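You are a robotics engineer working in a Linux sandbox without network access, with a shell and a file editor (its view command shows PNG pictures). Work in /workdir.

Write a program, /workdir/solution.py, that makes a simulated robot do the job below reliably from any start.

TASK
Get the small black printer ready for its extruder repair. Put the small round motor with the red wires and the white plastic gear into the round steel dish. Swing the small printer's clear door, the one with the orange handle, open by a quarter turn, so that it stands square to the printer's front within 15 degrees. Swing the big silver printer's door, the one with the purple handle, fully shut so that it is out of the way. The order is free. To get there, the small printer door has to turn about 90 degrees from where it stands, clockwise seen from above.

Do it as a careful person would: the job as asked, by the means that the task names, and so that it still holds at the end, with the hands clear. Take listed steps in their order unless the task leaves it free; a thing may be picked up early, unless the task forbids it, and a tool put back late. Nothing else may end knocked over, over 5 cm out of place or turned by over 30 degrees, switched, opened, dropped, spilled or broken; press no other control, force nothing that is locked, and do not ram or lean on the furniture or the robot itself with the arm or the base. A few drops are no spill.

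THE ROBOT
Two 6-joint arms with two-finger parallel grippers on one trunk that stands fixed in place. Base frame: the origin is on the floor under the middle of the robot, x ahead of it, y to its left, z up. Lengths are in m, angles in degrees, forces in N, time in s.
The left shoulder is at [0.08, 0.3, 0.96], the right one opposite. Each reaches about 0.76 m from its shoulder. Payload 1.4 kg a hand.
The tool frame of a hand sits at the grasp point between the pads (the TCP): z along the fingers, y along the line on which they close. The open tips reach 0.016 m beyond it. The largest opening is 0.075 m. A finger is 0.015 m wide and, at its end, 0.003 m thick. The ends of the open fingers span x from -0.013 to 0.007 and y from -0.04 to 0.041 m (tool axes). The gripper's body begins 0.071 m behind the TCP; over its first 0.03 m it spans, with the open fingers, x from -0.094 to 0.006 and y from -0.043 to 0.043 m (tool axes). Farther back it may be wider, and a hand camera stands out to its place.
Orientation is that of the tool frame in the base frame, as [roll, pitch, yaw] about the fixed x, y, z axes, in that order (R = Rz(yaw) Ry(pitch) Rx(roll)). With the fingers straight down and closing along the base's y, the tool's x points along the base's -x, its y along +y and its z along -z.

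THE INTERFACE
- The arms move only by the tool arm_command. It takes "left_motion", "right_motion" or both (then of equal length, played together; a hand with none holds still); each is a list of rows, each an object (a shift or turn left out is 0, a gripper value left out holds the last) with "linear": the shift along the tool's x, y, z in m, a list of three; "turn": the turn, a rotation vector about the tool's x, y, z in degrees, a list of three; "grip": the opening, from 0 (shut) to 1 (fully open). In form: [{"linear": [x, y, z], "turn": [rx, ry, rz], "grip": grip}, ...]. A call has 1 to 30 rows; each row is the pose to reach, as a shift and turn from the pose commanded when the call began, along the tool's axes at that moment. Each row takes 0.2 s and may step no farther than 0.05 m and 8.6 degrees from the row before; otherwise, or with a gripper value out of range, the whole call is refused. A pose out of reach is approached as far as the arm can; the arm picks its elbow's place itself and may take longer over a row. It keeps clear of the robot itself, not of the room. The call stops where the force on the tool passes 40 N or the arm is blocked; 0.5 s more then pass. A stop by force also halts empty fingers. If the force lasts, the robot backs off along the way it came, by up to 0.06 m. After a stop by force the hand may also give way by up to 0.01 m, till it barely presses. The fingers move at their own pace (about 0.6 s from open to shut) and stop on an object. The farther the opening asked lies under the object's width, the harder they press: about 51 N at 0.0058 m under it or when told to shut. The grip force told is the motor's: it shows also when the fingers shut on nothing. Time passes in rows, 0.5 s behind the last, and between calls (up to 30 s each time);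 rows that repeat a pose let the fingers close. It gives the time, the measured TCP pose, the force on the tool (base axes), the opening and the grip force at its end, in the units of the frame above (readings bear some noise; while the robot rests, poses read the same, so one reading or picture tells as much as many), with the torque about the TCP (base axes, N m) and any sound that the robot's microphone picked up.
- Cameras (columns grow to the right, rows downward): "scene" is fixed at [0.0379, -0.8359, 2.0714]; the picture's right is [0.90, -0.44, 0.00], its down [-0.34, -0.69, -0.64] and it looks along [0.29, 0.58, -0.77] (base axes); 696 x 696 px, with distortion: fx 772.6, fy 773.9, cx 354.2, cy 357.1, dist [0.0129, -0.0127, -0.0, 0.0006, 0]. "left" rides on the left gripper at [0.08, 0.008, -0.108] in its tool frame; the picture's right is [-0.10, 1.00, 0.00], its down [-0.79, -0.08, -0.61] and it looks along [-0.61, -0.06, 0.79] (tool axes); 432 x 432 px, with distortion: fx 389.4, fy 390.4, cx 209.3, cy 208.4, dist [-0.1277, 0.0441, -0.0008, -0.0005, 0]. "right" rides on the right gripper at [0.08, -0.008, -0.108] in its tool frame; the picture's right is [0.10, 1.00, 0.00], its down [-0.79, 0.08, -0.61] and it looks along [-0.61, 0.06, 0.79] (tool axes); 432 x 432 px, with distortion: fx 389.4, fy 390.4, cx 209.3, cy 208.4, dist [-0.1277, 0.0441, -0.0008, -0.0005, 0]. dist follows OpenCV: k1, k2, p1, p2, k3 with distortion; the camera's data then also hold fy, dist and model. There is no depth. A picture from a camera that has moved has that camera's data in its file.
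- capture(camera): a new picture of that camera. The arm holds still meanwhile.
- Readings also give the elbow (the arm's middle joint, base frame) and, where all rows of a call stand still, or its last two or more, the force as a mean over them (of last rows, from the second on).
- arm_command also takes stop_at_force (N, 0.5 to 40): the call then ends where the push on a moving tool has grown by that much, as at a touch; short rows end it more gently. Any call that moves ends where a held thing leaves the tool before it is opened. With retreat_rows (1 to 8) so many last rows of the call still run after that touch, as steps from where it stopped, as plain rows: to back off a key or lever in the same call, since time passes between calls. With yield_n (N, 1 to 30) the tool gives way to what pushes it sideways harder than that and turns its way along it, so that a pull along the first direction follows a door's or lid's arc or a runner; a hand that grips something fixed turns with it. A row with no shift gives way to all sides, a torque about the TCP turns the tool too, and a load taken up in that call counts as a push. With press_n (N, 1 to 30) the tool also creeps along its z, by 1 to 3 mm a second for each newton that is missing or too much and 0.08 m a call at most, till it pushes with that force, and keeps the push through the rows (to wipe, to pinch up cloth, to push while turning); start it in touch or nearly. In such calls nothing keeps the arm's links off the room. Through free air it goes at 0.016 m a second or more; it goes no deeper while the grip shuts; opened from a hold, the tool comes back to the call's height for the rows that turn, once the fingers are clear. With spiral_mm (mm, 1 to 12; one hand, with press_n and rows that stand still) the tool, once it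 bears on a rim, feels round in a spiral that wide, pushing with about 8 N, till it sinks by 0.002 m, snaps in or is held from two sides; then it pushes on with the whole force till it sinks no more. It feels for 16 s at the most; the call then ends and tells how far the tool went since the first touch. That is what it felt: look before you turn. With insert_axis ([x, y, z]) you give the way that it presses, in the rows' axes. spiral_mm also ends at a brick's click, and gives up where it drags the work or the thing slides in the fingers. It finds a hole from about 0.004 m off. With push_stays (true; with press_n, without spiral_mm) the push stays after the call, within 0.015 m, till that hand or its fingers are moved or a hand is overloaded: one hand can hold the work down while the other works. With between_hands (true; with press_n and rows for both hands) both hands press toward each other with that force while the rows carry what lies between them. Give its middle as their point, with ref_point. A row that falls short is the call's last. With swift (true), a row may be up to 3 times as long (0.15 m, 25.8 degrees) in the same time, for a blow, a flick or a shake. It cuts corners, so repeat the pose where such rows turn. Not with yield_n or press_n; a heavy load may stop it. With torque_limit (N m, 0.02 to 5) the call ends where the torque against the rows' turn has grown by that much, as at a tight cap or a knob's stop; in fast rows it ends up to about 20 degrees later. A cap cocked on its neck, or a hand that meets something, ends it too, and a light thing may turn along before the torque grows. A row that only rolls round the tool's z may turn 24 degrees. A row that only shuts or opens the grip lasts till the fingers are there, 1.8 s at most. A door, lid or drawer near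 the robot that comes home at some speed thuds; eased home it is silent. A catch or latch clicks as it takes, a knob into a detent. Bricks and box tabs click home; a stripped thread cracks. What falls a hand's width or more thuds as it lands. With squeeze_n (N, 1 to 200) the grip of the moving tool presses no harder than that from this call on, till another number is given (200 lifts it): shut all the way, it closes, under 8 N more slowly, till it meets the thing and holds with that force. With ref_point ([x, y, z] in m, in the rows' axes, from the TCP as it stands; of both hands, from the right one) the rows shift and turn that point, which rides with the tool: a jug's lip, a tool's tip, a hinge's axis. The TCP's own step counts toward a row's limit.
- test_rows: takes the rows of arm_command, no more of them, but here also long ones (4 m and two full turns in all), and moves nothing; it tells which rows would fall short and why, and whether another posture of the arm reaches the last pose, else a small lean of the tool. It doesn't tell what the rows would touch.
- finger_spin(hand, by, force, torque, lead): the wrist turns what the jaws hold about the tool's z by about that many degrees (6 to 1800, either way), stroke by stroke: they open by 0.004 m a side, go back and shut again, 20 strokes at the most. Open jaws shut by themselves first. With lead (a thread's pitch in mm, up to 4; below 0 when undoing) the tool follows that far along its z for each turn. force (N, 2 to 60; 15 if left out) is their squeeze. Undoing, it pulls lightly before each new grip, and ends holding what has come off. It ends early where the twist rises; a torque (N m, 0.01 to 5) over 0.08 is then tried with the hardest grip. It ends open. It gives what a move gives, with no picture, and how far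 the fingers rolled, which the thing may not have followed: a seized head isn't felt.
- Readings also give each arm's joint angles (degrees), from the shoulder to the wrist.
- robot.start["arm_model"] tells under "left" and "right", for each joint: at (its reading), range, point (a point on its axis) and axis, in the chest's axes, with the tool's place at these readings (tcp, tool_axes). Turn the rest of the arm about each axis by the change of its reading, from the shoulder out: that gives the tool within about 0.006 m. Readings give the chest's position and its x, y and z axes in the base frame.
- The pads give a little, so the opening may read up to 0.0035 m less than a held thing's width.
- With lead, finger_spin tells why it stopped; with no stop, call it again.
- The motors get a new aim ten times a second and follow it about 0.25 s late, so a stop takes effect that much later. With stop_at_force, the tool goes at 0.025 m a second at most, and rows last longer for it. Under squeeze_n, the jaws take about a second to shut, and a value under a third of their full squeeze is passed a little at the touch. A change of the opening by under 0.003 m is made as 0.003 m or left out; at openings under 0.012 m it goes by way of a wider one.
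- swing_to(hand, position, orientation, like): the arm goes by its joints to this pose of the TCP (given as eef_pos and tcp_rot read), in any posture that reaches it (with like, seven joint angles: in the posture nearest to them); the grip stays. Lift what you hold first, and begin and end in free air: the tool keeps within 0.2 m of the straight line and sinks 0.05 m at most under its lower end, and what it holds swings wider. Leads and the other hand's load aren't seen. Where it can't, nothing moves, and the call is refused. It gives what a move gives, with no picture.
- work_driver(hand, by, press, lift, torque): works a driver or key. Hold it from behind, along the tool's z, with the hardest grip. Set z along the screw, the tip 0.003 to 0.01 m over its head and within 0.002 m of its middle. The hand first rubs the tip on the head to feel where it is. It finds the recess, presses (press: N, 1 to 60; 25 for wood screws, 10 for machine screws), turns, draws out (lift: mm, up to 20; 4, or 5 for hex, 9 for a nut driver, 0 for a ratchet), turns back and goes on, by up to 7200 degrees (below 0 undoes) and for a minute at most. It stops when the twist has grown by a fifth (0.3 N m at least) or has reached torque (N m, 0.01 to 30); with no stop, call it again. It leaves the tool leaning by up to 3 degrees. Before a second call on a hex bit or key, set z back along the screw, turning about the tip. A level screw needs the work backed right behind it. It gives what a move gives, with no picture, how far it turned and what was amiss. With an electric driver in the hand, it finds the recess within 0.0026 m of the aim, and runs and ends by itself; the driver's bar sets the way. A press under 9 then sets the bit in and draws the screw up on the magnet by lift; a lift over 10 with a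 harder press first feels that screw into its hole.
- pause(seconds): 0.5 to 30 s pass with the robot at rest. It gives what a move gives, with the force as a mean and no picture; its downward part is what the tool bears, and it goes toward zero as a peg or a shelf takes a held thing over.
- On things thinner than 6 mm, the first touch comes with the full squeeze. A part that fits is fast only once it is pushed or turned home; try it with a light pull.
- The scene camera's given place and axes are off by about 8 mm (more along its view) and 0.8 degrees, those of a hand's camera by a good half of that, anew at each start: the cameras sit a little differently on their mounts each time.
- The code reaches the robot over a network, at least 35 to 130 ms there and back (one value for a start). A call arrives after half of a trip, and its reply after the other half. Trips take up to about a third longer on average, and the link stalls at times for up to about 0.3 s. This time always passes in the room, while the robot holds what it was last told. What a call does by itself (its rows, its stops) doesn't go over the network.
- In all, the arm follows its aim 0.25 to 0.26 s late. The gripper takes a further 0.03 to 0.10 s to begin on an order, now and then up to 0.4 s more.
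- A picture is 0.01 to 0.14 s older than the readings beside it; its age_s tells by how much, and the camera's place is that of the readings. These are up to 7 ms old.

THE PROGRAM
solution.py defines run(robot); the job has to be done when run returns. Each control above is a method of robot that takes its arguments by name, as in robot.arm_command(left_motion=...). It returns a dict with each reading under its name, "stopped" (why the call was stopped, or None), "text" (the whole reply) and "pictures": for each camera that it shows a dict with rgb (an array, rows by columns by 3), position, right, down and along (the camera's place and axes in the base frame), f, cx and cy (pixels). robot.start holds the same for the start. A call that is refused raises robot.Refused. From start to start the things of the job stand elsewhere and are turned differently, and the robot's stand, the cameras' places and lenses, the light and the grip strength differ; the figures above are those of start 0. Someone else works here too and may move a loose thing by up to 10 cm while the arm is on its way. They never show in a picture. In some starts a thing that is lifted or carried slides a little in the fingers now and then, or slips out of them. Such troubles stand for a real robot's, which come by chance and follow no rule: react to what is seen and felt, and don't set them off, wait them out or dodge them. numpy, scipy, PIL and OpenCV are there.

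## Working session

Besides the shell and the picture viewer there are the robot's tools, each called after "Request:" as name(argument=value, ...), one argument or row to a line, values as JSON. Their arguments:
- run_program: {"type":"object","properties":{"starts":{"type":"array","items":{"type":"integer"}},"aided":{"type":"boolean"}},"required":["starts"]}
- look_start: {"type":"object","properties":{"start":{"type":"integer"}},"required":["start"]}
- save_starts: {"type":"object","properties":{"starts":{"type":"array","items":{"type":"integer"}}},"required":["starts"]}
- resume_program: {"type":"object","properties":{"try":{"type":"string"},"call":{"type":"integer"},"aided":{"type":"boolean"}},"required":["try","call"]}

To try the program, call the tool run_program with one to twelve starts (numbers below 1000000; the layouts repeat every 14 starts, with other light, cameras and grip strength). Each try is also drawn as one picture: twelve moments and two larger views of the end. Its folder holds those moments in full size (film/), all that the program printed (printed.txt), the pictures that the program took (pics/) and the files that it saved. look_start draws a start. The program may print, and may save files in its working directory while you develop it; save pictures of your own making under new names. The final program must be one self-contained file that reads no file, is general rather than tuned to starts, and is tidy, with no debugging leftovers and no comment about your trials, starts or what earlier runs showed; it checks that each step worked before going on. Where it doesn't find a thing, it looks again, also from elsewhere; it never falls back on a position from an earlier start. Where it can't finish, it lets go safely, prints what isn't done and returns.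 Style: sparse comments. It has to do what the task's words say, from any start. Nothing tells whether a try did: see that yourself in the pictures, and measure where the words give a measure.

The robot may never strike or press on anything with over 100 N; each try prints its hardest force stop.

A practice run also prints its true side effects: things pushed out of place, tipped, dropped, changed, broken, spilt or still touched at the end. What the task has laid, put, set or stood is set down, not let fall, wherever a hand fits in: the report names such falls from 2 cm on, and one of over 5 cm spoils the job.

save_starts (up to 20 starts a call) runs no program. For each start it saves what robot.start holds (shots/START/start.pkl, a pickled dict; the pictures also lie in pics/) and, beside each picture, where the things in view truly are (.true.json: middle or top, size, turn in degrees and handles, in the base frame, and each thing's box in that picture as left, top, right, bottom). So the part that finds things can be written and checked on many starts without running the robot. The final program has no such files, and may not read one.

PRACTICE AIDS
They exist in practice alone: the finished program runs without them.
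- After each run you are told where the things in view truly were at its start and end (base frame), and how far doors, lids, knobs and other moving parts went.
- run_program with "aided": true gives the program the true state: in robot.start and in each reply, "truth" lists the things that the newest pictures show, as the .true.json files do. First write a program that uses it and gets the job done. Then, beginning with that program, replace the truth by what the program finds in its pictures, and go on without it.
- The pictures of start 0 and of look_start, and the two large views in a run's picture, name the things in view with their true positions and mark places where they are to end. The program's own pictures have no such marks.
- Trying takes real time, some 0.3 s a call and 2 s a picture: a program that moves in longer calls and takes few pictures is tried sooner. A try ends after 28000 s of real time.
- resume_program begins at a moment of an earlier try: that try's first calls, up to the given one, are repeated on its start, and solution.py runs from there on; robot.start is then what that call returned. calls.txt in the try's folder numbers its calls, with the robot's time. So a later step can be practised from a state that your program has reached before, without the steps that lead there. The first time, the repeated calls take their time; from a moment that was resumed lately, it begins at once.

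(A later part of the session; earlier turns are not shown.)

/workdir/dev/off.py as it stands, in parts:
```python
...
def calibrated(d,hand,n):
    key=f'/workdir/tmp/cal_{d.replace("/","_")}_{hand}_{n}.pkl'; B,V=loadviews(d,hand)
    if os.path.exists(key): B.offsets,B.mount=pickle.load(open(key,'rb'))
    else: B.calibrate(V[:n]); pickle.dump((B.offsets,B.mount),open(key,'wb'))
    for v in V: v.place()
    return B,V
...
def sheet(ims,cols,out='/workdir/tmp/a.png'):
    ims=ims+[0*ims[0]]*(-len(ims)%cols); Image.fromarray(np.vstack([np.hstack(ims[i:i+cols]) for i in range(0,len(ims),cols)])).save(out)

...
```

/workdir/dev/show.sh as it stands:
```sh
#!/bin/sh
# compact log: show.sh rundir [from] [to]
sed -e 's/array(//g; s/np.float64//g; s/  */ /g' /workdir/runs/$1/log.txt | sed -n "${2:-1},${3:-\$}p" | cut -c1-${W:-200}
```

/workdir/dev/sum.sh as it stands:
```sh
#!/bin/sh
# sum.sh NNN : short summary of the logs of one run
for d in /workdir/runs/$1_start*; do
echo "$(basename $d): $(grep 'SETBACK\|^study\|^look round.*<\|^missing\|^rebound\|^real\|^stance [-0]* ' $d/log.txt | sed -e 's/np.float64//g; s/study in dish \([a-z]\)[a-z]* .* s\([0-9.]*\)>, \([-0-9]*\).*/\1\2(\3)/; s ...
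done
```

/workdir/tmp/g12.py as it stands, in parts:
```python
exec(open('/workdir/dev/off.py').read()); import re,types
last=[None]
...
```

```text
truly, at the start (base frame, m): small round motor middle [0.455, 0.083, 0.76], turned 102.0 degrees; steel parts dish middle [0.396, 0.233, 0.766], turned 41.0 degrees; white gear middle [0.258, 0.393, 0.757], turned 98.0 degrees; small printer door middle [0.762, 0.281, 1.002], turned to 0.0 degrees (shut 0.0, open 115.0); big printer door middle [0.682, -0.415, 1.038], turned to 70.0 degrees (shut 0.0, open 160.0); glue stick middle [0.414, 0.428, 0.798], turned -45.0 degrees; label maker power button middle [0.569, 0.354, 0.79], slid to -0.0 (shut 0.0, open 0.002); label maker middle [0.582, 0.322, 0.775], turned -31.0 degrees; printed block middle [0.417, 0.502, 0.76], turned -45.0 degrees; label maker print button middle [0.617, 0.325, 0.79], slid to -0.0 (shut 0.0, open 0.002); filament end middle [0.349, 0.498, 0.752], turned -37.0 degrees; printer print button middle [0.64, -0.223, 0.796], slid to -0.0 (shut 0.0, open 0.002); printer heat button middle [0.654, -0.237, 0.796], slid to -0.0 (shut 0.0, open 0.002); printed block middle [0.361, 0.559, 0.76], turned -45.0 degrees; printer home button middle [0.669, -0.251, 0.796], slid to -0.0 (shut 0.0, open 0.002); 10 mm screw middle [0.572, 0.091, 0.752], turned -59.0 degrees
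truly, at the end (base frame, m): small printer door middle [0.582, 0.276, 1.002], turned to 89.7 degrees (shut 0.0, open 115.0); big printer door middle [0.697, -0.22, 1.038], turned to 0.0 degrees (shut 0.0, open 160.0); glue stick middle [0.414, 0.428, 0.798], turned -45.0 degrees; filament end middle [0.349, 0.498, 0.752], turned -37.0 degrees; printed block middle [0.417, 0.502, 0.76], turned -45.0 degrees; printed block middle [0.361, 0.559, 0.76], turned -45.0 degrees; label maker power button middle [0.569, 0.354, 0.79], slid to -0.0 (shut 0.0, open 0.002); label maker middle [0.582, 0.322, 0.775], turned -31.0 degrees; threaded rod middle [0.643, -0.102, 0.95], turned to -0.0 degrees (shut 0.0, open 360.0); printer print button middle [0.64, -0.223, 0.796], slid to -0.0 (shut 0.0, open 0.002); press handle middle [0.312, 0.708, 0.954], slid to -0.0 (shut 0.0, open 0.058); label maker print button middle [0.617, 0.325, 0.79], slid to -0.0 (shut 0.0, open 0.002); printer heat button middle [0.654, -0.237, 0.796], slid to -0.0 (shut 0.0, open 0.002); pliers middle [0.218, 0.612, 0.758], turned -41.0 degrees; printer home button middle [0.669, -0.251, 0.796], slid to -0.0 (shut 0.0, open 0.002); failed print middle [0.426, 0.621, 0.756], turned -70.0 degrees
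truly, parts that move: small printer door turns from 0 (shut) to 115 (open) degrees: 0 at the start, 0 to 89.7 on the way, 89.7 at the end; big printer door turns from 0 (shut) to 160 (open) degrees: 70 at the start, -0 to 70.7 on the way, 0 at the end; label maker power button slides from 0 (shut) to 2 (open) mm: -0 at the start, -0 to -0 on the way, -0 at the end; label maker print button slides from 0 (shut) to 2 (open) mm: -0 at the start, -0 to -0 on the way, -0 at the end; printer print button slides from 0 (shut) to 2 (open) mm: -0 at the start, -0 to -0 on the way, -0 at the end; printer heat button slides from 0 (shut) to 2 (open) mm: -0 at the start, -0 to -0 on the way, -0 at the end; printer home button slides from 0 (shut) to 2 (open) mm: -0 at the start, -0 to -0 on the way, -0 at the end; press handle slides from 0 (shut) to 58 (open) mm: -0 at the start, -0 to -0 on the way, -0 at the end

start 58: the program ran to its end; ended at 242 s after 171 calls; force stops 0; side effects: none; picture: runs/019_start58/film.png
truly, at the start (base frame, m): small round motor middle [0.425, 0.129, 0.76], turned -143.0 degrees; steel parts dish middle [0.32, 0.186, 0.766], turned -140.0 degrees; white gear middle [0.253, 0.49, 0.757], turned 116.0 degrees; small printer door middle [0.727, 0.316, 1.002], turned to 0.0 degrees (shut 0.0, open 115.0); big printer door middle [0.646, -0.379, 1.038], turned to 70.0 degrees (shut 0.0, open 160.0); glue stick middle [0.378, 0.463, 0.798], turned -45.0 degrees; label maker power button middle [0.533, 0.389, 0.79], slid to -0.0 (shut 0.0, open 0.002); label maker middle [0.547, 0.357, 0.775], turned -31.0 degrees; label maker print button middle [0.582, 0.36, 0.79], slid to -0.0 (shut 0.0, open 0.002); steel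 drive gear middle [0.551, 0.206, 0.754], turned -15.0 degrees; purple spacer middle [0.584, 0.205, 0.753], turned -3.0 degrees; 12 mm screw middle [0.488, 0.102, 0.752], turned -163.0 degrees; printer heat button middle [0.619, -0.202, 0.796], slid to -0.0 (shut 0.0, open 0.002); 10 mm screw middle [0.537, 0.126, 0.752], turned -59.0 degrees; 34 mm screw middle [0.514, 0.112, 0.752], turned 96.0 degrees; shim ring middle [0.506, 0.106, 0.75], turned -35.0 degrees
truly, at the end (base frame, m): small round motor middle [0.321, 0.18, 0.771], turned -151.0 degrees; steel parts dish middle [0.32, 0.186, 0.766], turned -140.0 degrees; white gear middle [0.341, 0.16, 0.768], turned -44.0 degrees; small printer door middle [0.544, 0.314, 1.002], turned to 91.6 degrees (shut 0.0, open 115.0); big printer door middle [0.662, -0.185, 1.038], turned to 0.0 degrees (shut 0.0, open 160.0); glue stick middle [0.378, 0.463, 0.798], turned -45.0 degrees; printed block middle [0.382, 0.537, 0.76], turned -45.0 degrees; printer print button middle [0.604, -0.188, 0.796], slid to -0.0 (shut 0.0, open 0.002); threaded rod middle [0.607, -0.067, 0.95], turned to -0.0 degrees (shut 0.0, open 360.0); printer heat button middle [0.619, -0.202, 0.796], slid to -0.0 (shut 0.0, open 0.002); printer home button middle [0.633, -0.215, 0.796], slid to -0.0 (shut 0.0, open 0.002); label maker middle [0.547, 0.357, 0.775], turned -31.0 degrees; label maker print button middle [0.582, 0.36, 0.79], slid to -0.0 (shut 0.0, open 0.002); printed block middle [0.325, 0.594, 0.76], turned -45.0 degrees; printer bed button middle [0.648, -0.229, 0.796], slid to -0.0 (shut 0.0, open 0.002); printer light button middle [0.663, -0.243, 0.796], slid to -0.0 (shut 0.0, open 0.002)
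truly, parts that move: small printer door turns from 0 (shut) to 115 (open) degrees: 0 at the start, 0 to 91.6 on the way, 91.6 at the end; big printer door turns from 0 (shut) to 160 (open) degrees: 70 at the start, -0 to 70.1 on the way, 0 at the end; label maker power button slides from 0 (shut) to 2 (open) mm: -0 at the start, -0 to -0 on the way, -0 at the end; label maker print button slides from 0 (shut) to 2 (open) mm: -0 at the start, -0 to -0 on the way, -0 at the end; printer heat button slides from 0 (shut) to 2 (open) mm: -0 at the start, -0 to -0 on the way, -0 at the end; printer home button slides from 0 (shut) to 2 (open) mm: -0 at the start, -0 to -0 on the way, -0 at the end; printer bed button slides from 0 (shut) to 2 (open) mm: -0 at the start, -0 to -0 on the way, -0 at the end; printer light button slides from 0 (shut) to 2 (open) mm: -0 at the start, -0 to -0 on the way, -0 at the end

start 59: the program ran to its end; ended at 250 s after 176 calls; force stops 0; side effects: none; picture: runs/019_start59/film.png
truly, at the start (base frame, m): small round motor middle [0.412, 0.025, 0.76], turned -149.0 degrees; steel parts dish middle [0.291, 0.151, 0.766], turned 84.0 degrees; white gear middle [0.328, 0.332, 0.757], turned 127.0 degrees; small printer door middle [0.762, 0.21, 1.002], turned to 0.0 degrees (shut 0.0, open 115.0); big printer door middle [0.682, -0.485, 1.038], turned to 70.0 degrees (shut 0.0, open 160.0); glue stick middle [0.414, 0.357, 0.798], turned -45.0 degrees; large brass insert middle [0.417, 0.431, 0.772], slid to 0.0 (shut 0.0, open 0.006); printed block middle [0.417, 0.431, 0.76], turned -45.0 degrees; filament end middle [0.349, 0.428, 0.752], turned -37.0 degrees; label maker power button middle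 [0.569, 0.283, 0.79], slid to -0.0 (shut 0.0, open 0.002); label maker middle [0.582, 0.251, 0.775], turned -31.0 degrees; printed block middle [0.361, 0.488, 0.76], turned -45.0 degrees; label maker print button middle [0.617, 0.254, 0.79], slid to -0.0 (shut 0.0, open 0.002); printer print button middle [0.64, -0.294, 0.796], slid to -0.0 (shut 0.0, open 0.002); printer heat button middle [0.654, -0.308, 0.796], slid to -0.0 (shut 0.0, open 0.002); brass standoff middle [0.536, -0.105, 0.752], turned -113.0 degrees
truly, at the end (base frame, m): small round motor middle [0.293, 0.15, 0.771], turned -156.0 degrees; steel parts dish middle [0.291, 0.151, 0.766], turned 84.0 degrees; white gear middle [0.303, 0.137, 0.768], turned 106.0 degrees; small printer door middle [0.583, 0.205, 1.002], turned to 89.4 degrees (shut 0.0, open 115.0); big printer door middle [0.697, -0.291, 1.038], turned to 0.0 degrees (shut 0.0, open 160.0); glue stick middle [0.414, 0.357, 0.798], turned -45.0 degrees; filament end middle [0.349, 0.428, 0.752], turned -37.0 degrees; printed block middle [0.417, 0.431, 0.76], turned -45.0 degrees; printed block middle [0.361, 0.488, 0.76], turned -45.0 degrees; press handle middle [0.312, 0.637, 0.954], slid to -0.0 (shut 0.0, open 0.058); label maker power button middle [0.569, 0.283, 0.79], slid to -0.0 (shut 0.0, open 0.002); pliers middle [0.218, 0.542, 0.758], turned -41.0 degrees; threaded rod middle [0.643, -0.173, 0.95], turned to -0.0 degrees (shut 0.0, open 360.0); failed print middle [0.426, 0.55, 0.756], turned -70.0 degrees; iron's lead middle [0.315, 0.702, 0.972]; label maker middle [0.582, 0.251, 0.775], turned -31.0 degrees
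truly, parts that move: small printer door turns from 0 (shut) to 115 (open) degrees: 0 at the start, 0 to 89.4 on the way, 89.4 at the end; big printer door turns from 0 (shut) to 160 (open) degrees: 70 at the start, 0 to 70.7 on the way, 0 at the end; large brass insert slides from 0 (shut) to 6 (open) mm: 0 at the start, 0 to 0 on the way, 0 at the end; label maker power button slides from 0 (shut) to 2 (open) mm: -0 at the start, -0 to -0 on the way, -0 at the end; label maker print button slides from 0 (shut) to 2 (open) mm: -0 at the start, -0 to -0 on the way, -0 at the end; printer print button slides from 0 (shut) to 2 (open) mm: -0 at the start, -0 to -0 on the way, -0 at the end; printer heat button slides from 0 (shut) to 2 (open) mm: -0 at the start, -0 to -0 on the way, -0 at the end; press handle slides from 0 (shut) to 58 (open) mm: -0 at the start, -0 to -0 on the way, -0 at the end

start 60: the program ran to its end; ended at 254 s after 174 calls; force stops 0; side effects: none; picture: runs/019_start60/film.png
truly, at the start (base frame, m): small round motor middle [0.442, 0.106, 0.76], turned 3.0 degrees; steel parts dish middle [0.354, 0.197, 0.766], turned -51.0 degrees; white gear middle [0.232, 0.322, 0.757], turned -158.0 degrees; small printer door middle [0.762, 0.281, 1.002], turned to 0.0 degrees (shut 0.0, open 115.0); big printer door middle [0.682, -0.415, 1.038], turned to 70.0 degrees (shut 0.0, open 160.0); glue stick middle [0.414, 0.428, 0.798], turned -45.0 degrees; label maker power button middle [0.569, 0.354, 0.79], slid to -0.0 (shut 0.0, open 0.002); label maker middle [0.582, 0.322, 0.775], turned -31.0 degrees; printed block middle [0.417, 0.502, 0.76], turned -45.0 degrees; label maker print button middle [0.617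, 0.325, 0.79], slid to -0.0 (shut 0.0, open 0.002); filament end middle [0.349, 0.498, 0.752], turned -37.0 degrees; steel drive gear middle [0.586, 0.171, 0.754], turned -15.0 degrees; printer print button middle [0.64, -0.223, 0.796], slid to -0.0 (shut 0.0, open 0.002); steel pin middle [0.59, 0.151, 0.751], turned -25.0 degrees; printer heat button middle [0.654, -0.237, 0.796], slid to -0.0 (shut 0.0, open 0.002); printed block middle [0.361, 0.559, 0.76], turned -45.0 degrees
truly, at the end (base frame, m): small round motor middle [0.353, 0.203, 0.771], turned -16.0 degrees; steel parts dish middle [0.354, 0.197, 0.766], turned -51.0 degrees; white gear middle [0.323, 0.183, 0.769], turned -151.0 degrees; small printer door middle [0.583, 0.275, 1.002], turned to 89.0 degrees (shut 0.0, open 115.0); big printer door middle [0.697, -0.22, 1.038], turned to 0.0 degrees (shut 0.0, open 160.0); glue stick middle [0.414, 0.428, 0.798], turned -45.0 degrees; filament end middle [0.349, 0.498, 0.752], turned -37.0 degrees; printed block middle [0.417, 0.502, 0.76], turned -45.0 degrees; label maker power button middle [0.569, 0.354, 0.79], slid to -0.0 (shut 0.0, open 0.002); printed block middle [0.361, 0.559, 0.76], turned -45.0 degrees; label maker middle [0.582, 0.322, 0.775], turned -31.0 degrees; label maker print button middle [0.617, 0.325, 0.79], slid to -0.0 (shut 0.0, open 0.002); press handle middle [0.312, 0.708, 0.954], slid to -0.0 (shut 0.0, open 0.058); threaded rod middle [0.643, -0.102, 0.95], turned to -0.0 degrees (shut 0.0, open 360.0); printer print button middle [0.64, -0.223, 0.796], slid to -0.0 (shut 0.0, open 0.002); pliers middle [0.218, 0.612, 0.758], turned -41.0 degrees
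truly, parts that move: small printer door turns from 0 (shut) to 115 (open) degrees: 0 at the start, 0 to 89 on the way, 89 at the end; big printer door turns from 0 (shut) to 160 (open) degrees: 70 at the start, 0 to 70.5 on the way, 0 at the end; label maker power button slides from 0 (shut) to 2 (open) mm: -0 at the start, -0 to -0 on the way, -0 at the end; label maker print button slides from 0 (shut) to 2 (open) mm: -0 at the start, -0 to -0 on the way, -0 at the end; printer print button slides from 0 (shut) to 2 (open) mm: -0 at the start, -0 to -0 on the way, -0 at the end; printer heat button slides from 0 (shut) to 2 (open) mm: -0 at the start, -0 to -0 on the way, -0 at the end; printer home button slides from 0 (shut) to 2 (open) mm: -0 at the start, -0 to -0 on the way, -0 at the end; press handle slides from 0 (shut) to 58 (open) mm: -0 at the start, -0 to -0 on the way, -0 at the end

start 61: the program ran to its end; ended at 241 s after 174 calls; force stops 0; side effects: none; picture: runs/019_start61/film.png
truly, at the start (base frame, m): small round motor middle [0.464, 0.023, 0.76], turned 85.0 degrees; steel parts dish middle [0.308, 0.176, 0.766], turned 156.0 degrees; white gear middle [0.297, 0.4, 0.757], turned 134.0 degrees; small printer door middle [0.762, 0.21, 1.002], turned to 0.0 degrees (shut 0.0, open 115.0); big printer door middle [0.682, -0.485, 1.038], turned to 70.0 degrees (shut 0.0, open 160.0); glue stick middle [0.414, 0.357, 0.798], turned -45.0 degrees; large brass insert middle [0.417, 0.431, 0.772], slid to 0.0 (shut 0.0, open 0.006); printed block middle [0.417, 0.431, 0.76], turned -45.0 degrees; filament end middle [0.349, 0.428, 0.752], turned -37.0 degrees; label maker power button middle [0.569, 0.283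, 0.79], slid to -0.0 (shut 0.0, open 0.002); label maker middle [0.582, 0.251, 0.775], turned -31.0 degrees; printed block middle [0.361, 0.488, 0.76], turned -45.0 degrees; label maker print button middle [0.617, 0.254, 0.79], slid to -0.0 (shut 0.0, open 0.002); printer print button middle [0.64, -0.294, 0.796], slid to -0.0 (shut 0.0, open 0.002); printer heat button middle [0.654, -0.308, 0.796], slid to -0.0 (shut 0.0, open 0.002); brass standoff middle [0.536, -0.105, 0.752], turned -113.0 degrees
truly, at the end (base frame, m): small round motor middle [0.304, 0.172, 0.771], turned 83.0 degrees; steel parts dish middle [0.306, 0.176, 0.766], turned 155.0 degrees; white gear middle [0.286, 0.175, 0.768], turned 33.0 degrees; small printer door middle [0.582, 0.205, 1.002], turned to 89.6 degrees (shut 0.0, open 115.0); big printer door middle [0.697, -0.291, 1.038], turned to 0.0 degrees (shut 0.0, open 160.0); glue stick middle [0.414, 0.357, 0.798], turned -45.0 degrees; filament end middle [0.349, 0.428, 0.752], turned -37.0 degrees; printed block middle [0.417, 0.431, 0.76], turned -45.0 degrees; printed block middle [0.361, 0.488, 0.76], turned -45.0 degrees; press handle middle [0.312, 0.637, 0.954], slid to -0.0 (shut 0.0, open 0.058); threaded rod middle [0.643, -0.173, 0.95], turned to -0.0 degrees (shut 0.0, open 360.0); pliers middle [0.218, 0.542, 0.758], turned -41.0 degrees; label maker power button middle [0.569, 0.283, 0.79], slid to -0.0 (shut 0.0, open 0.002); printer print button middle [0.64, -0.294, 0.796], slid to -0.0 (shut 0.0, open 0.002); printer heat button middle [0.654, -0.308, 0.796], slid to -0.0 (shut 0.0, open 0.002); brass standoff middle [0.536, -0.105, 0.752], turned -113.0 degrees
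truly, parts that move: small printer door turns from 0 (shut) to 115 (open) degrees: 0 at the start, 0 to 89.6 on the way, 89.6 at the end; big printer door turns from 0 (shut) to 160 (open) degrees: 70 at the start, -0 to 70.4 on the way, 0 at the end; large brass insert slides from 0 (shut) to 6 (open) mm: 0 at the start, 0 to 0 on the way, 0 at the end; label maker power button slides from 0 (shut) to 2 (open) mm: -0 at the start, -0 to -0 on the way, -0 at the end; label maker print button slides from 0 (shut) to 2 (open) mm: -0 at the start, -0 to -0 on the way, -0 at the end; printer print button slides from 0 (shut) to 2 (open) mm: -0 at the start, -0 to -0 on the way, -0 at the end; printer heat button slides from 0 (shut) to 2 (open) mm: -0 at the start, -0 to -0 on the way, -0 at the end; press handle slides from 0 (shut) to 58 (open) mm: -0 at the start, -0 to -0 on the way, -0 at the end

start 62: the program ran to its end; ended at 245 s after 168 calls; force stops 0; side effects: none; picture: runs/019_start62/film.png
truly, at the start (base frame, m): small round motor middle [0.433, 0.189, 0.76], turned 118.0 degrees; steel parts dish middle [0.317, 0.26, 0.766], turned 39.0 degrees; white gear middle [0.378, 0.431, 0.757], turned 13.0 degrees; small printer door middle [0.762, 0.352, 1.002], turned to 0.0 degrees (shut 0.0, open 115.0); big printer door middle [0.682, -0.344, 1.038], turned to 70.0 degrees (shut 0.0, open 160.0); glue stick middle [0.414, 0.499, 0.798], turned -45.0 degrees; steel drive gear middle [0.586, 0.241, 0.754], turned -15.0 degrees; steel pin middle [0.582, 0.208, 0.751], turned -55.0 degrees; 12 mm screw middle [0.524, 0.137, 0.752], turned -163.0 degrees; steel pin middle [0.59, 0.221, 0.751], turned -25.0 degrees; steel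 pin middle [0.59, 0.214, 0.751], turned -31.0 degrees; label maker middle [0.582, 0.393, 0.775], turned -31.0 degrees; label maker print button middle [0.617, 0.395, 0.79], slid to -0.0 (shut 0.0, open 0.002); 6 mm screw middle [0.534, 0.126, 0.752], turned 36.0 degrees; 3 mm screw middle [0.517, 0.112, 0.752], turned 36.0 degrees; 11 mm screw middle [0.53, 0.118, 0.752], turned -24.0 degrees
truly, at the end (base frame, m): small round motor middle [0.315, 0.256, 0.771], turned 136.0 degrees; steel parts dish middle [0.317, 0.26, 0.766], turned 39.0 degrees; white gear middle [0.303, 0.231, 0.768], turned -92.0 degrees; small printer door middle [0.582, 0.347, 1.002], turned to 89.6 degrees (shut 0.0, open 115.0); big printer door middle [0.697, -0.149, 1.038], turned to 0.0 degrees (shut 0.0, open 160.0); glue stick middle [0.414, 0.499, 0.798], turned -45.0 degrees; printed block middle [0.417, 0.573, 0.76], turned -45.0 degrees; label maker middle [0.582, 0.393, 0.775], turned -31.0 degrees; steel drive gear middle [0.586, 0.241, 0.754], turned -15.0 degrees; printer print button middle [0.64, -0.153, 0.796], slid to -0.0 (shut 0.0, open 0.002); printer heat button middle [0.654, -0.166, 0.796], slid to -0.0 (shut 0.0, open 0.002); threaded rod middle [0.643, -0.032, 0.95], turned to -0.0 degrees (shut 0.0, open 360.0); purple spacer middle [0.62, 0.24, 0.753], turned -3.0 degrees; printer home button middle [0.669, -0.18, 0.796], slid to -0.0 (shut 0.0, open 0.002); printer bed button middle [0.683, -0.194, 0.796], slid to -0.0 (shut 0.0, open 0.002); printer light button middle [0.698, -0.207, 0.796], slid to -0.0 (shut 0.0, open 0.002)
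truly, parts that move: small printer door turns from 0 (shut) to 115 (open) degrees: 0 at the start, 0 to 89.6 on the way, 89.6 at the end; big printer door turns from 0 (shut) to 160 (open) degrees: 70 at the start, -0 to 70.4 on the way, 0 at the end; label maker print button slides from 0 (shut) to 2 (open) mm: -0 at the start, -0 to -0 on the way, -0 at the end; printer home button slides from 0 (shut) to 2 (open) mm: -0 at the start, -0 to -0 on the way, -0 at the end; printer bed button slides from 0 (shut) to 2 (open) mm: -0 at the start, -0 to -0 on the way, -0 at the end; printer light button slides from 0 (shut) to 2 (open) mm: -0 at the start, -0 to -0 on the way, -0 at the end; threaded rod turns from 0 (shut) to 360 (open) degrees: -0 at the start, -0 to -0 on the way, -0 at the end; insert press switch turns from -12 (shut) to 12 (open) degrees: -12 at the start, -12 to -12 on the way, -12 at the end

start 63: the program ran to its end; ended at 305 s after 224 calls; force stops 1, the hardest at 40 N; side effects: none; picture: runs/019_start63/film.png
truly, at the start (base frame, m): small round motor middle [0.465, 0.047, 0.76], turned -146.0 degrees; steel parts dish middle [0.375, 0.127, 0.766], turned -135.0 degrees; white gear middle [0.401, 0.263, 0.757], turned -33.0 degrees; small printer door middle [0.762, 0.21, 1.002], turned to 0.0 degrees (shut 0.0, open 115.0); big printer door middle [0.682, -0.485, 1.038], turned to 70.0 degrees (shut 0.0, open 160.0); glue stick middle [0.414, 0.357, 0.798], turned -45.0 degrees; large brass insert middle [0.417, 0.431, 0.772], slid to 0.0 (shut 0.0, open 0.006); printed block middle [0.417, 0.431, 0.76], turned -45.0 degrees; filament end middle [0.349, 0.428, 0.752], turned -37.0 degrees; label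 maker power button middle [0.569, 0.283, 0.79], slid to -0.0 (shut 0.0, open 0.002); printed block middle [0.361, 0.488, 0.76], turned -45.0 degrees; label maker middle [0.582, 0.251, 0.775], turned -31.0 degrees; label maker print button middle [0.617, 0.254, 0.79], slid to -0.0 (shut 0.0, open 0.002); printer print button middle [0.64, -0.294, 0.796], slid to -0.0 (shut 0.0, open 0.002); brass standoff middle [0.536, -0.105, 0.752], turned -113.0 degrees; steel drive gear middle [0.586, 0.1, 0.754], turned -15.0 degrees
truly, at the end (base frame, m): small round motor middle [0.38, 0.125, 0.771], turned -149.0 degrees; steel parts dish middle [0.375, 0.127, 0.766], turned -135.0 degrees; white gear middle [0.396, 0.101, 0.768], turned -33.0 degrees; small printer door middle [0.572, 0.216, 1.002], turned to 96.4 degrees (shut 0.0, open 115.0); big printer door middle [0.697, -0.291, 1.038], turned to 0.0 degrees (shut 0.0, open 160.0); glue stick middle [0.414, 0.357, 0.798], turned -45.0 degrees; printed block middle [0.417, 0.431, 0.76], turned -45.0 degrees; pliers middle [0.218, 0.542, 0.758], turned -41.0 degrees; failed print middle [0.426, 0.55, 0.756], turned -70.0 degrees; label maker power button middle [0.569, 0.283, 0.79], slid to -0.0 (shut 0.0, open 0.002); printer print button middle [0.64, -0.294, 0.796], slid to -0.0 (shut 0.0, open 0.002); brass standoff middle [0.536, -0.105, 0.752], turned -113.0 degrees; label maker middle [0.582, 0.251, 0.775], turned -31.0 degrees; printer heat button middle [0.654, -0.308, 0.796], slid to -0.0 (shut 0.0, open 0.002); 16 mm screw middle [0.52, -0.071, 0.752], turned -22.0 degrees; 7 mm screw middle [0.516, -0.061, 0.752], turned -168.0 degrees
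truly, parts that move: small printer door turns from 0 (shut) to 115 (open) degrees: 0 at the start, 0 to 96.4 on the way, 96.4 at the end; big printer door turns from 0 (shut) to 160 (open) degrees: 70 at the start, -0 to 70.6 on the way, 0 at the end; large brass insert slides from 0 (shut) to 6 (open) mm: 0 at the start, 0 to 0 on the way, 0 at the end; label maker power button slides from 0 (shut) to 2 (open) mm: -0 at the start, -0 to -0 on the way, -0 at the end; label maker print button slides from 0 (shut) to 2 (open) mm: -0 at the start, -0 to -0 on the way, -0 at the end; printer print button slides from 0 (shut) to 2 (open) mm: -0 at the start, -0 to -0 on the way, -0 at the end; small printer print button slides from 0 (shut) to 2 (open) mm: -0 at the start, -0 to -0 on the way, -0 at the end; small printer heat button slides from 0 (shut) to 2 (open) mm: -0 at the start, -0 to -0 on the way, -0 at the end

start 64: the program ran to its end; ended at 243 s after 172 calls; force stops 0; side effects: none; picture: runs/019_start64/film.png
truly, at the start (base frame, m): small round motor middle [0.421, 0.071, 0.76], turned 91.0 degrees; steel parts dish middle [0.322, 0.238, 0.766], turned 156.0 degrees; white gear middle [0.223, 0.344, 0.757], turned 115.0 degrees; small printer door middle [0.762, 0.281, 1.002], turned to 0.0 degrees (shut 0.0, open 115.0); big printer door middle [0.682, -0.415, 1.038], turned to 70.0 degrees (shut 0.0, open 160.0); glue stick middle [0.414, 0.428, 0.798], turned -45.0 degrees; label maker power button middle [0.569, 0.354, 0.79], slid to -0.0 (shut 0.0, open 0.002); label maker middle [0.582, 0.322, 0.775], turned -31.0 degrees; printed block middle [0.417, 0.502, 0.76], turned -45.0 degrees; label maker print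 button middle [0.617, 0.325, 0.79], slid to -0.0 (shut 0.0, open 0.002); filament end middle [0.349, 0.498, 0.752], turned -37.0 degrees; steel drive gear middle [0.586, 0.171, 0.754], turned -15.0 degrees; printer print button middle [0.64, -0.223, 0.796], slid to -0.0 (shut 0.0, open 0.002); printer heat button middle [0.654, -0.237, 0.796], slid to -0.0 (shut 0.0, open 0.002); printer home button middle [0.669, -0.251, 0.796], slid to -0.0 (shut 0.0, open 0.002); purple spacer middle [0.62, 0.17, 0.753], turned -3.0 degrees
truly, at the end (base frame, m): small round motor middle [0.318, 0.235, 0.771], turned 92.0 degrees; steel parts dish middle [0.322, 0.238, 0.766], turned 156.0 degrees; white gear middle [0.291, 0.238, 0.768], turned -166.0 degrees; small printer door middle [0.583, 0.275, 1.002], turned to 89.1 degrees (shut 0.0, open 115.0); big printer door middle [0.697, -0.22, 1.038], turned to 0.0 degrees (shut 0.0, open 160.0); glue stick middle [0.414, 0.428, 0.798], turned -45.0 degrees; filament end middle [0.349, 0.498, 0.752], turned -37.0 degrees; printed block middle [0.417, 0.502, 0.76], turned -45.0 degrees; printed block middle [0.361, 0.559, 0.76], turned -45.0 degrees; label maker power button middle [0.569, 0.354, 0.79], slid to -0.0 (shut 0.0, open 0.002); threaded rod middle [0.643, -0.102, 0.95], turned to -0.0 degrees (shut 0.0, open 360.0); printer print button middle [0.64, -0.223, 0.796], slid to -0.0 (shut 0.0, open 0.002); label maker middle [0.582, 0.322, 0.775], turned -31.0 degrees; printer heat button middle [0.654, -0.237, 0.796], slid to -0.0 (shut 0.0, open 0.002); label maker print button middle [0.617, 0.325, 0.79], slid to -0.0 (shut 0.0, open 0.002); press handle middle [0.312, 0.708, 0.954], slid to -0.0 (shut 0.0, open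 0.058)
truly, parts that move: small printer door turns from 0 (shut) to 115 (open) degrees: 0 at the start, 0 to 89.1 on the way, 89.1 at the end; big printer door turns from 0 (shut) to 160 (open) degrees: 70 at the start, -0 to 70.8 on the way, 0 at the end; label maker power button slides from 0 (shut) to 2 (open) mm: -0 at the start, -0 to -0 on the way, -0 at the end; label maker print button slides from 0 (shut) to 2 (open) mm: -0 at the start, -0 to -0 on the way, -0 at the end; printer print button slides from 0 (shut) to 2 (open) mm: -0 at the start, -0 to -0 on the way, -0 at the end; printer heat button slides from 0 (shut) to 2 (open) mm: -0 at the start, -0 to -0 on the way, -0 at the end; printer home button slides from 0 (shut) to 2 (open) mm: -0 at the start, -0 to -0 on the way, -0 at the end; press handle slides from 0 (shut) to 58 (open) mm: -0 at the start, -0 to -0 on the way, -0 at the end

start 65: the program ran to its end; ended at 243 s after 169 calls; force stops 0; side effects: none; picture: runs/019_start65/film.png
truly, at the start (base frame, m): small round motor middle [0.38, 0.113, 0.76], turned 141.0 degrees; steel parts dish middle [0.354, 0.24, 0.766], turned -45.0 degrees; white gear middle [0.283, 0.353, 0.757], turned 169.0 degrees; small printer door middle [0.691, 0.281, 1.002], turned to 0.0 degrees (shut 0.0, open 115.0); big printer door middle [0.611, -0.415, 1.038], turned to 70.0 degrees (shut 0.0, open 160.0); label maker power button middle [0.498, 0.354, 0.79], slid to -0.0 (shut 0.0, open 0.002); glue stick middle [0.343, 0.428, 0.798], turned -45.0 degrees; label maker middle [0.511, 0.322, 0.775], turned -31.0 degrees; label maker print button middle [0.547, 0.325, 0.79], slid to -0.0 (shut 0.0, open 0.002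); printer print button middle [0.569, -0.223, 0.796], slid to -0.0 (shut 0.0, open 0.002); printer heat button middle [0.583, -0.237, 0.796], slid to -0.0 (shut 0.0, open 0.002); steel drive gear middle [0.515, 0.171, 0.754], turned -15.0 degrees; printer home button middle [0.598, -0.251, 0.796], slid to -0.0 (shut 0.0, open 0.002); 6 mm screw middle [0.484, 0.13, 0.752], turned -9.0 degrees; printer bed button middle [0.613, -0.264, 0.796], slid to -0.0 (shut 0.0, open 0.002); steel pin middle [0.519, 0.151, 0.751], turned -25.0 degrees
truly, at the end (base frame, m): small round motor middle [0.347, 0.237, 0.771], turned 138.0 degrees; steel parts dish middle [0.353, 0.24, 0.766], turned -45.0 degrees; white gear middle [0.332, 0.214, 0.768], turned -112.0 degrees; small printer door middle [0.51, 0.278, 1.002], turned to 90.6 degrees (shut 0.0, open 115.0); big printer door middle [0.627, -0.22, 1.038], turned to 0.0 degrees (shut 0.0, open 160.0); glue stick middle [0.343, 0.428, 0.798], turned -45.0 degrees; label maker power button middle [0.498, 0.354, 0.79], slid to -0.0 (shut 0.0, open 0.002); printed block middle [0.346, 0.502, 0.76], turned -45.0 degrees; threaded rod middle [0.572, -0.102, 0.95], turned to -0.0 degrees (shut 0.0, open 360.0); printer print button middle [0.569, -0.223, 0.796], slid to -0.0 (shut 0.0, open 0.002); printer heat button middle [0.583, -0.237, 0.796], slid to -0.0 (shut 0.0, open 0.002); label maker middle [0.511, 0.322, 0.775], turned -31.0 degrees; printer home button middle [0.598, -0.251, 0.796], slid to -0.0 (shut 0.0, open 0.002); printed block middle [0.29, 0.559, 0.76], turned -45.0 degrees; label maker print button middle [0.547, 0.325, 0.79], slid to -0.0 (shut 0.0, open 0.002); printer bed button middle [0.613, -0.264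, 0.796], slid to -0.0 (shut 0.0, open 0.002)
truly, parts that move: small printer door turns from 0 (shut) to 115 (open) degrees: 0 at the start, 0 to 90.6 on the way, 90.6 at the end; big printer door turns from 0 (shut) to 160 (open) degrees: 70 at the start, -0 to 70.9 on the way, 0 at the end; label maker power button slides from 0 (shut) to 2 (open) mm: -0 at the start, -0 to -0 on the way, -0 at the end; label maker print button slides from 0 (shut) to 2 (open) mm: -0 at the start, -0 to -0 on the way, -0 at the end; printer print button slides from 0 (shut) to 2 (open) mm: -0 at the start, -0 to -0 on the way, -0 at the end; printer heat button slides from 0 (shut) to 2 (open) mm: -0 at the start, -0 to -0 on the way, -0 at the end; printer home button slides from 0 (shut) to 2 (open) mm: -0 at the start, -0 to -0 on the way, -0 at the end; printer bed button slides from 0 (shut) to 2 (open) mm: -0 at the start, -0 to -0 on the way, -0 at the end
```

```bash
cd /workdir; dev/sum.sh 019 | cut -c1-400; n=$(grep -n "^handle" runs/019_start63/log.txt | head -1 | cut -d: -f1); W=215 dev/show.sh 019_start63 $n $((n+75)) | grep -v " cap "
```

```text
019_start54: m0.50(6) g0.30(0) m0.49(5)  missing 1.8 rebound None rebound -4.1 rt 429 
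019_start55: m0.50(7) g0.28(0) m0.46(10)  missing 3.4 rebound None rebound -4.6 rt 481 
019_start56: m0.53(6) g0.36(0) m0.53(4)  missing -1.6 rebound None rebound -4.4 rt 450 
019_start57: m0.55(10) g0.26(0) m0.57(0)  missing -0.0 rebound None rebound -3.1 rt 449 
019_start58: m0.45(6) g0.26(0) m0.45(4)  missing -1.3 rebound None rebound -1.1 rt 472 
019_start59: m0.49(6) g0.46(0) m0.50(4) stance 0 -5 -5  missing 4.0 rebound None rebound -7.3 rt 466 
019_start60: SETBACK the motor is not where it was m0.54(7) g0.29(0) m0.49(7)  missing 3.1 rebound None rebound -2.8 rt 468 
019_start61: m0.54(7) g0.35(0) m0.56(7)  missing 2.9 rebound None rebound 5.4 rt 439 
019_start62: m0.48(9) g0.37(0) m0.49(9)  missing 1.3 rebound None rebound 3.4 rt 460 
019_start63: m0.51(8) g0.34(0) m0.50(7)  SETBACK the left arm was stopped: stopped in row 5 (left hand): the force on the tool passed its limit at 40 N missing 89.7 SETBACK the left arm was stopped: stopped in row 9 (left hand): the held thing left the tool; the commanded po missing 63.5 missing 7.7 missing 2.7 rebound None rebound -1.0 rt 521 
019_start64: m0.50(7) SETBACK the gear is not where it was g0.32(0) m0.53(4)  missing 0.3 rebound None rebound -3.4 rt 447 
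019_start65: m0.42(11) g0.39(0) m0.42(9)  missing -0.8 rebound None rebound 5.2 rt 457 
handle <935.5 102.8 1059.7 yaw -139 tilt 0 s0.56> [(-21, 0.55), (168, 0.52), (-139, 0.56), (-42, 0.35)]
 [86] l t123.5 n3 at [480.3 181.2 983.3] lag [0.3 1.2 3.2] [-0.1 -0. -0.3] yaw 15 dn 30 F [-3.2 3.2 -1.5] gap 75.0 
handle <1006.7 111.3 1091.5 yaw -114 tilt 0 s0.51> [(118, 0.38), (139, 0.38), (-114, 0.51), (-116, 0.5)]
 [88] l t127.2 n5 at [ 449.1 349.8 1052.7] lag [-0.8 -0.2 2.6] [ 0.1 -0.7 0.4] yaw -8 dn 40 F [-3.7 -1.8 -3.6] gap 75.0 
handle <837.8 179.8 1046.5 yaw 66 tilt 0 s0.68> [(66, 0.68), (66, 0.68), (158, 0.55), (66, 0.68)]
 [90] l t130.4 n5 at [400.7 200.3 999.1] lag [ 0.6 0.3 -0.8] [ 0.3 1. -0.3] yaw -10 dn 35 F [ 4. -1.6 1.8] gap 75.0 
handle <820.8 121.7 1044.2 yaw -74 tilt 0 s0.83> [(-147, 0.69), (-177, 0.67), (-74, 0.83), (-74, 0.83)]
stance -0.015 -5 -5
 [93] l t135.4 n9 at [714.7 129.8 985.8] lag [-1.3 -1. 1. ] [-0.3 0.2 -0.3] yaw -5 dn -5 F [-9.9 3. 2.8] gap 39.0 
handle <789.1 125.6 1023.1 yaw -124 tilt 0 s0.57> [(178, 0.5), (178, 0.5), (-123, 0.57), (-124, 0.57)]
stance 0.012 -5 0
 [96] l t137.0 n1 at [683.4 138. 960.2] lag [ 3.7 2.9 -12.9] [0.4 0.8 0. ] yaw -5 dn 0 F [ 8.2 -3. -4.3] gap 30.0 
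handle <785.9 123.8 1025.7 yaw -125 tilt 0 s0.59> [(176, 0.51), (141, 0.41), (-125, 0.59), (-124, 0.59)]
missing 90
 [98] l t139.1 n5 at [ 728.9 128.2 1030. ] lag [-2.1 -0.3 4.3] [ 0. -0.5 0. ] yaw -5 dn 0 F [-9. 1.9 -0.6] gap 30.0 
 [99] l t140.3 n3 at [ 760.3 124.8 1028.1] lag [-2.8 -1.5 6.6] [-0. -0.7 -0.1] yaw -5 dn 0 F [-11.3 2.7 -0.9] gap 30.0 
 [100] l t141.3 n2 at [ 784.6 123.9 1027.7] lag [-2.2 -1.5 8.6] [-0. -0.8 -0.1] yaw -5 dn 0 F [-17.2 4.2 -2.4] gap 30.0 
 [101] l t142.5 n2 at [ 785. 126.1 1027.8] lag [-1.8 0.7 8.7] [-1.4 -0.6 0.8] yaw -5 dn 0 F [-11.9 2.7 0.3] gap 8.6 
 [102] l t144.2 n5 at [ 781.1 123. 1029.9] lag [ 9.1 10.3 2.2] [-2.2 -1.2 2.3] yaw -7 dn 0 F [1.6 0.6 0.2] gap 0.0 stopped in row 5 (left hand): the force on the tool passed its limit at 40 N (the readings are from 
 [103] l t145.0 n1 at [ 781.1 123.1 1029.8] lag [ 0. 0.1 -0.1] [ 0.1 -0. -0. ] yaw -7 dn 0 F [-0.2 -0.6 0.6] gap 0.0 stops so far: 1, the hardest at 40 N
 [104] l t146.2 n2 at [ 781.1 122.7 1029.8] lag [ 0. -0.3 -0.2] [ 0. 0.1 -0.2] yaw -7 dn 0 F [-5.4 2.7 -1.1] gap 30.0 stops so far: 1, the hardest at 40 N
 [105] l t147.6 n4 at [ 734. 130.5 1020.4] lag [ 2.4 2. -9.3] [-0.2 0.9 0.3] yaw -7 dn 0 F [ 9.2 -2.2 -0.7] gap 30.0 stops so far: 1, the hardest at 40 N
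SETBACK the left arm was stopped: stopped in row 5 (left hand): the force on the tool passed its limit at 40 N (the readings are from after the stop); the commanded pose is now the measured one
stance 0.012 -5 0
 [107] l t148.8 n2 at [676.8 134.3 966.2] lag [ 0.4 1. -9.4] [ 0. 0.8 -0.2] yaw -5 dn 0 F [ 8.7 -2.4 -2.1] gap 30.0 stops so far: 1, the hardest at 40 N
handle <786.5 123.2 1026.5 yaw -121 tilt 0 s0.58> [(140, 0.41), (143, 0.41), (-121, 0.58), (-121, 0.58)]
missing 89.77388124096507
 [109] l t151.2 n6 at [ 729.6 125.5 1033.7] lag [-1.9 -2.4 7.1] [-0.5 -1.1 0. ] yaw -5 dn 0 F [-9.2 2.4 -0.6] gap 30.0 stops so far: 1, the hardest at 40 N
 [110] l t152.3 n3 at [ 760.9 124.9 1026.7] lag [-2.6 -2.9 7.2] [-0.4 -1.2 -0.2] yaw -5 dn 0 F [-12.7 4. -0.2] gap 30.0 stops so far: 1, the hardest at 40 N
 [111] l t153.4 n2 at [ 786.7 123.8 1028.7] lag [-0.4 -2.4 9.3] [-0.5 -1.2 -0.1] yaw -5 dn 0 F [-14.5 3.7 -1.2] gap 30.0 stops so far: 1, the hardest at 40 N
 [112] l t154.6 n2 at [ 786.8 125.6 1028.2] lag [-0.4 -0.6 8.9] [-1.7 -1.1 0.6] yaw -5 dn 0 F [-9.5 1.9 0.2] gap 9.6 stops so far: 1, the hardest at 40 N
 [113] l t156.2 n5 at [ 784. 121.6 1029.7] lag [ 9.8 10.1 1.4] [-2.6 -2.5 1. ] yaw -7 dn 0 F [13.1 -0.5 -0.2] gap 9.6 stops so far: 1, the hardest at 40 N
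asked 5.0 turned 1.3 skew 0.1
 [114] l t157.7 n4 at [ 776.3 115.7 1029.7] lag [6.7 9.4 1.4] [-2.5 -1.5 1. ] yaw -7 dn 0 F [ 9.1 -0.9 0.1] gap 9.6 stops so far: 1, the hardest at 40 N
asked 6.9 turned 3.8 skew -1.3
 [115] l t159.5 n6 at [ 751.4 100.3 1029.6] lag [ 7.3 14.9 1.3] [-2.4 -0.3 1.8] yaw -10 dn 0 F [8.5 1.4 1.4] gap 9.6 stops so far: 1, the hardest at 40 N
asked 15.7 turned 11.6 skew -7.6
 [116] l t162.0 n9 at [ 695.4 82. 1029.2] lag [ 7.4 12.3 1. ] [-2.4 -0.1 2.1] yaw -16 dn 0 F [4.2 1.6 0.8] gap 9.2 stops so far: 1, the hardest at 40 N
asked 30.7 turned 27.3 skew -12.0
 [117] l t164.5 n9 at [ 634.9 81.4 1029.2] lag [6.9 6.2 0.9] [-1.8 -0. 1.3] yaw -21 dn 0 F [ 8.9 -2.8 -0.7] gap 8.6 stops so far: 1, the hardest at 40 N
asked 45.7 turned 43.3 skew -13.6
 [118] l t167.3 n9 at [ 577. 92.8 1019.7] lag [ 4.6 -0.8 -8.5] [-0.1 0.7 0.6] yaw -26 dn 0 F [-0.1 0.5 0.3] gap 0.0 stopped in row 9 (left hand): the held thing left the tool; the commanded pose is now the measured 
 [119] l t168.1 n1 at [ 577. 92.8 1019.7] lag [0. 0. 0.] [-0. 0. -0.1] yaw -26 dn 0 F [-0.1 -0.3 0. ] gap 0.0 stops so far: 1, the hardest at 40 N
 [120] l t169.3 n2 at [ 577. 92.8 1019.7] lag [0. 0. 0.] [0. 0. 0.] yaw -26 dn 0 F [ 0.3 0. -0.1] gap 30.0 stops so far: 1, the hardest at 40 N
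 [121] l t170.7 n4 at [ 533.1 114.3 1014.4] lag [ 0.8 -0.6 -5.3] [0. 0.8 0.2] yaw -26 dn 0 F [ 4.9 -2.2 -0.5] gap 30.0 stops so far: 1, the hardest at 40 N
SETBACK the left arm was stopped: stopped in row 9 (left hand): the held thing left the tool; the commanded pose is now the measured one
stance 0.012 -40 10
 [123] l t172.0 n3 at [ 544.8 156.9 1003.2] lag [-0.4 0.3 4.2] [-0.2 -0.5 -0.1] yaw -40 dn 10 F [-2.2 -1.5 0.1] gap 30.0 stops so far: 1, the hardest at 40 N
handle <699.2 83.1 1030.8 yaw -154 tilt 0 s0.77> [(110, 0.56), (110, 0.56), (-154, 0.77), (-154, 0.77)]
stance 0.012 -15 10
 [126] l t174.0 n4 at [ 585.8 114.6 1004.4] lag [-0.3 1.2 3.6] [-0.2 -0.6 -0.5] yaw -15 dn 10 F [-6.5 2.5 -0.2] gap 30.0 stops so far: 1, the hardest at 40 N
handle <698.5 78.8 1031.0 yaw -152 tilt 0 s0.59> [(128, 0.45), (167, 0.55), (-152, 0.59), (-136, 0.59)]
missing 63.504295455714484
 [128] l t176.3 n5 at [ 643.8 93.1 1047.4] lag [-2.3 0.2 6.8] [-0.2 -0.7 -0.5] yaw -15 dn 10 F [-5.9 2.9 -1.5] gap 30.0 stops so far: 1, the hardest at 40 N
 [129] l t177.5 n3 at [ 674.5 83.6 1035.6] lag [-2.5 -1.4 7.1] [-0.2 -0.9 -0.3] yaw -15 dn 10 F [-6.7 2.7 -0.8] gap 30.0 stops so far: 1, the hardest at 40 N
 [130] l t178.5 n2 at [ 696.8 78.9 1031.5] lag [-2.3 -1.7 7.3] [-0.3 -0.8 -0.3] yaw -15 dn 10 F [-10.4 3.1 -1. ] gap 30.0 stops so far: 1, the hardest at 40 N
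 [131] l t179.7 n2 at [ 697.8 81.5 1032. ] lag [-1.3 0.8 7.8] [-1.9 -0.6 0.7] yaw -15 dn 10 F [-5.9 2.2 0. ] gap 9.8 stops so far: 1, the hardest at 40 N
 [132] l t181.4 n5 at [ 684.7 78.7 1032.7] lag [4.7 3.3 0.7] [-2.2 0. 0.5] yaw -17 dn 10 F [ 7.4 -0.7 0.7] gap 9.7 stops so far: 1, the hardest at 40 N
asked 5.0 turned 3.6 skew -1.4
 [133] l t182.8 n4 at [ 677.5 78. 1032.9] lag [4.5 3.8 0.9] [-2.3 0.1 0.5] yaw -17 dn 10 F [4.4 0.1 1.9] gap 9.7 stops so far: 1, the hardest at 40 N
asked 6.9 turned 5.5 skew -3.7
 [134] l t184.9 n7 at [ 640.2 78.3 1032.9] lag [6.3 7.1 0.9] [-2.1 0.5 1.3] yaw -21 dn 10 F [ 7.5 -0.4 1.9] gap 9.7 stops so far: 1, the hardest at 40 N
asked 17.4 turned 15.4 skew -8.6
 [135] l t187.3 n9 at [ 584. 93. 1032.5] lag [5.5 4.8 0.6] [-1.6 0.4 1.5] yaw -26 dn 10 F [ 9.2 -2.4 0.2] gap 9.7 stops so far: 1, the hardest at 40 N
asked 32.4 turned 30.9 skew -10.9
 [136] l t189.8 n9 at [ 534.9 122. 1031.7] lag [ 4.9 1.4 -0.2] [-1. 0.3 0.9] yaw -32 dn 10 F [ 5.9 -1.2 0.8] gap 9.7 stops so far: 1, the hardest at 40 N
asked 47.4 turned 46.1 skew -11.8
 [137] l t192.3 n9 at [ 495.8 162.8 1031. ] lag [ 4.6 -0. -0.9] [-0.3 0.1 0.3] yaw -37 dn 10 F [ 9.8 -0.3 -0.2] gap 9.7 stops so far: 1, the hardest at 40 N
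```

```bash
cd /workdir && grep -n "calib\|^level" runs/019_start63/log.txt | cut -c1-150; grep -n "cap \|^handle" runs/019_start63/log.txt | sed -n '21,44p' | cut -c1-100; cat > tmp/v4.py <<'E'
exec(open('/workdir/dev/off.py').read())
B,V=calibrated('runs/019_start63','left',6)
ims=[]
for i in (21,24,25,26,28,29):
    v=V[i]; ims.append(np.ascontiguousarray(v.rgb.astype(np.uint8)[::-1,::-1])); cv2.putText(ims[-1],str(i),(2,14),0,0.5,(255,255,0))
sheet(ims,3)
E
python3 tmp/v4.py
```

```text
13:calib [ 0.   0.3 -0.  -2.5 -1.8 -1.4] [-6.1  3.4  5.9] 111
14:level 0.780889715006568 [<390.8 106.0 750.8 yaw 18 tilt 0 s0.58>, <387.7 110.5 755.0 yaw -21 tilt 0 s0.57>, <388.5 114.6 759.1 yaw -33 tilt 0 s0.54
227:calib [ 0.   0.2  0.2 -2.6  0.1 -2.1] [-1.3 -2.9 -2.6]
99:   [82] cap 20 left
106:   [85] cap 21 left
107:handle <935.5 102.8 1059.7 yaw -139 tilt 0 s0.56> [(-21, 0.55), (168, 0.52), (-139, 0.56), (-42,
109:   [87] cap 22 left
110:handle <1006.7 111.3 1091.5 yaw -114 tilt 0 s0.51> [(118, 0.38), (139, 0.38), (-114, 0.51), (-11
112:   [89] cap 23 left
113:handle <837.8 179.8 1046.5 yaw 66 tilt 0 s0.68> [(66, 0.68), (66, 0.68), (158, 0.55), (66, 0.68)
115:   [91] cap 24 left
116:handle <820.8 121.7 1044.2 yaw -74 tilt 0 s0.83> [(-147, 0.69), (-177, 0.67), (-74, 0.83), (-74,
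119:   [94] cap 25 left
120:handle <789.1 125.6 1023.1 yaw -124 tilt 0 s0.57> [(178, 0.5), (178, 0.5), (-123, 0.57), (-124, 
123:   [97] cap 26 left
124:handle <785.9 123.8 1025.7 yaw -125 tilt 0 s0.59> [(176, 0.51), (141, 0.41), (-125, 0.59), (-124
137:   [108] cap 27 left
138:handle <786.5 123.2 1026.5 yaw -121 tilt 0 s0.58> [(140, 0.41), (143, 0.41), (-121, 0.58), (-121
161:   [124] cap 28 left
162:handle <699.2 83.1 1030.8 yaw -154 tilt 0 s0.77> [(110, 0.56), (110, 0.56), (-154, 0.77), (-154,
165:   [127] cap 29 left
166:handle <698.5 78.8 1031.0 yaw -152 tilt 0 s0.59> [(128, 0.45), (167, 0.55), (-152, 0.59), (-136,
191:   [144] cap 30 left
192:handle <501.5 159.0 1032.9 yaw 127 tilt 0 s0.58> [(126, 0.58), (127, 0.58), (-139, 0.38), (-63, 
195:   [147] cap 31 left
196:handle <506.0 158.1 1034.7 yaw 129 tilt 0 s0.55> [(129, 0.55), (129, 0.55), (-132, 0.38), (-66, 
213:   [160] cap 32 left
```

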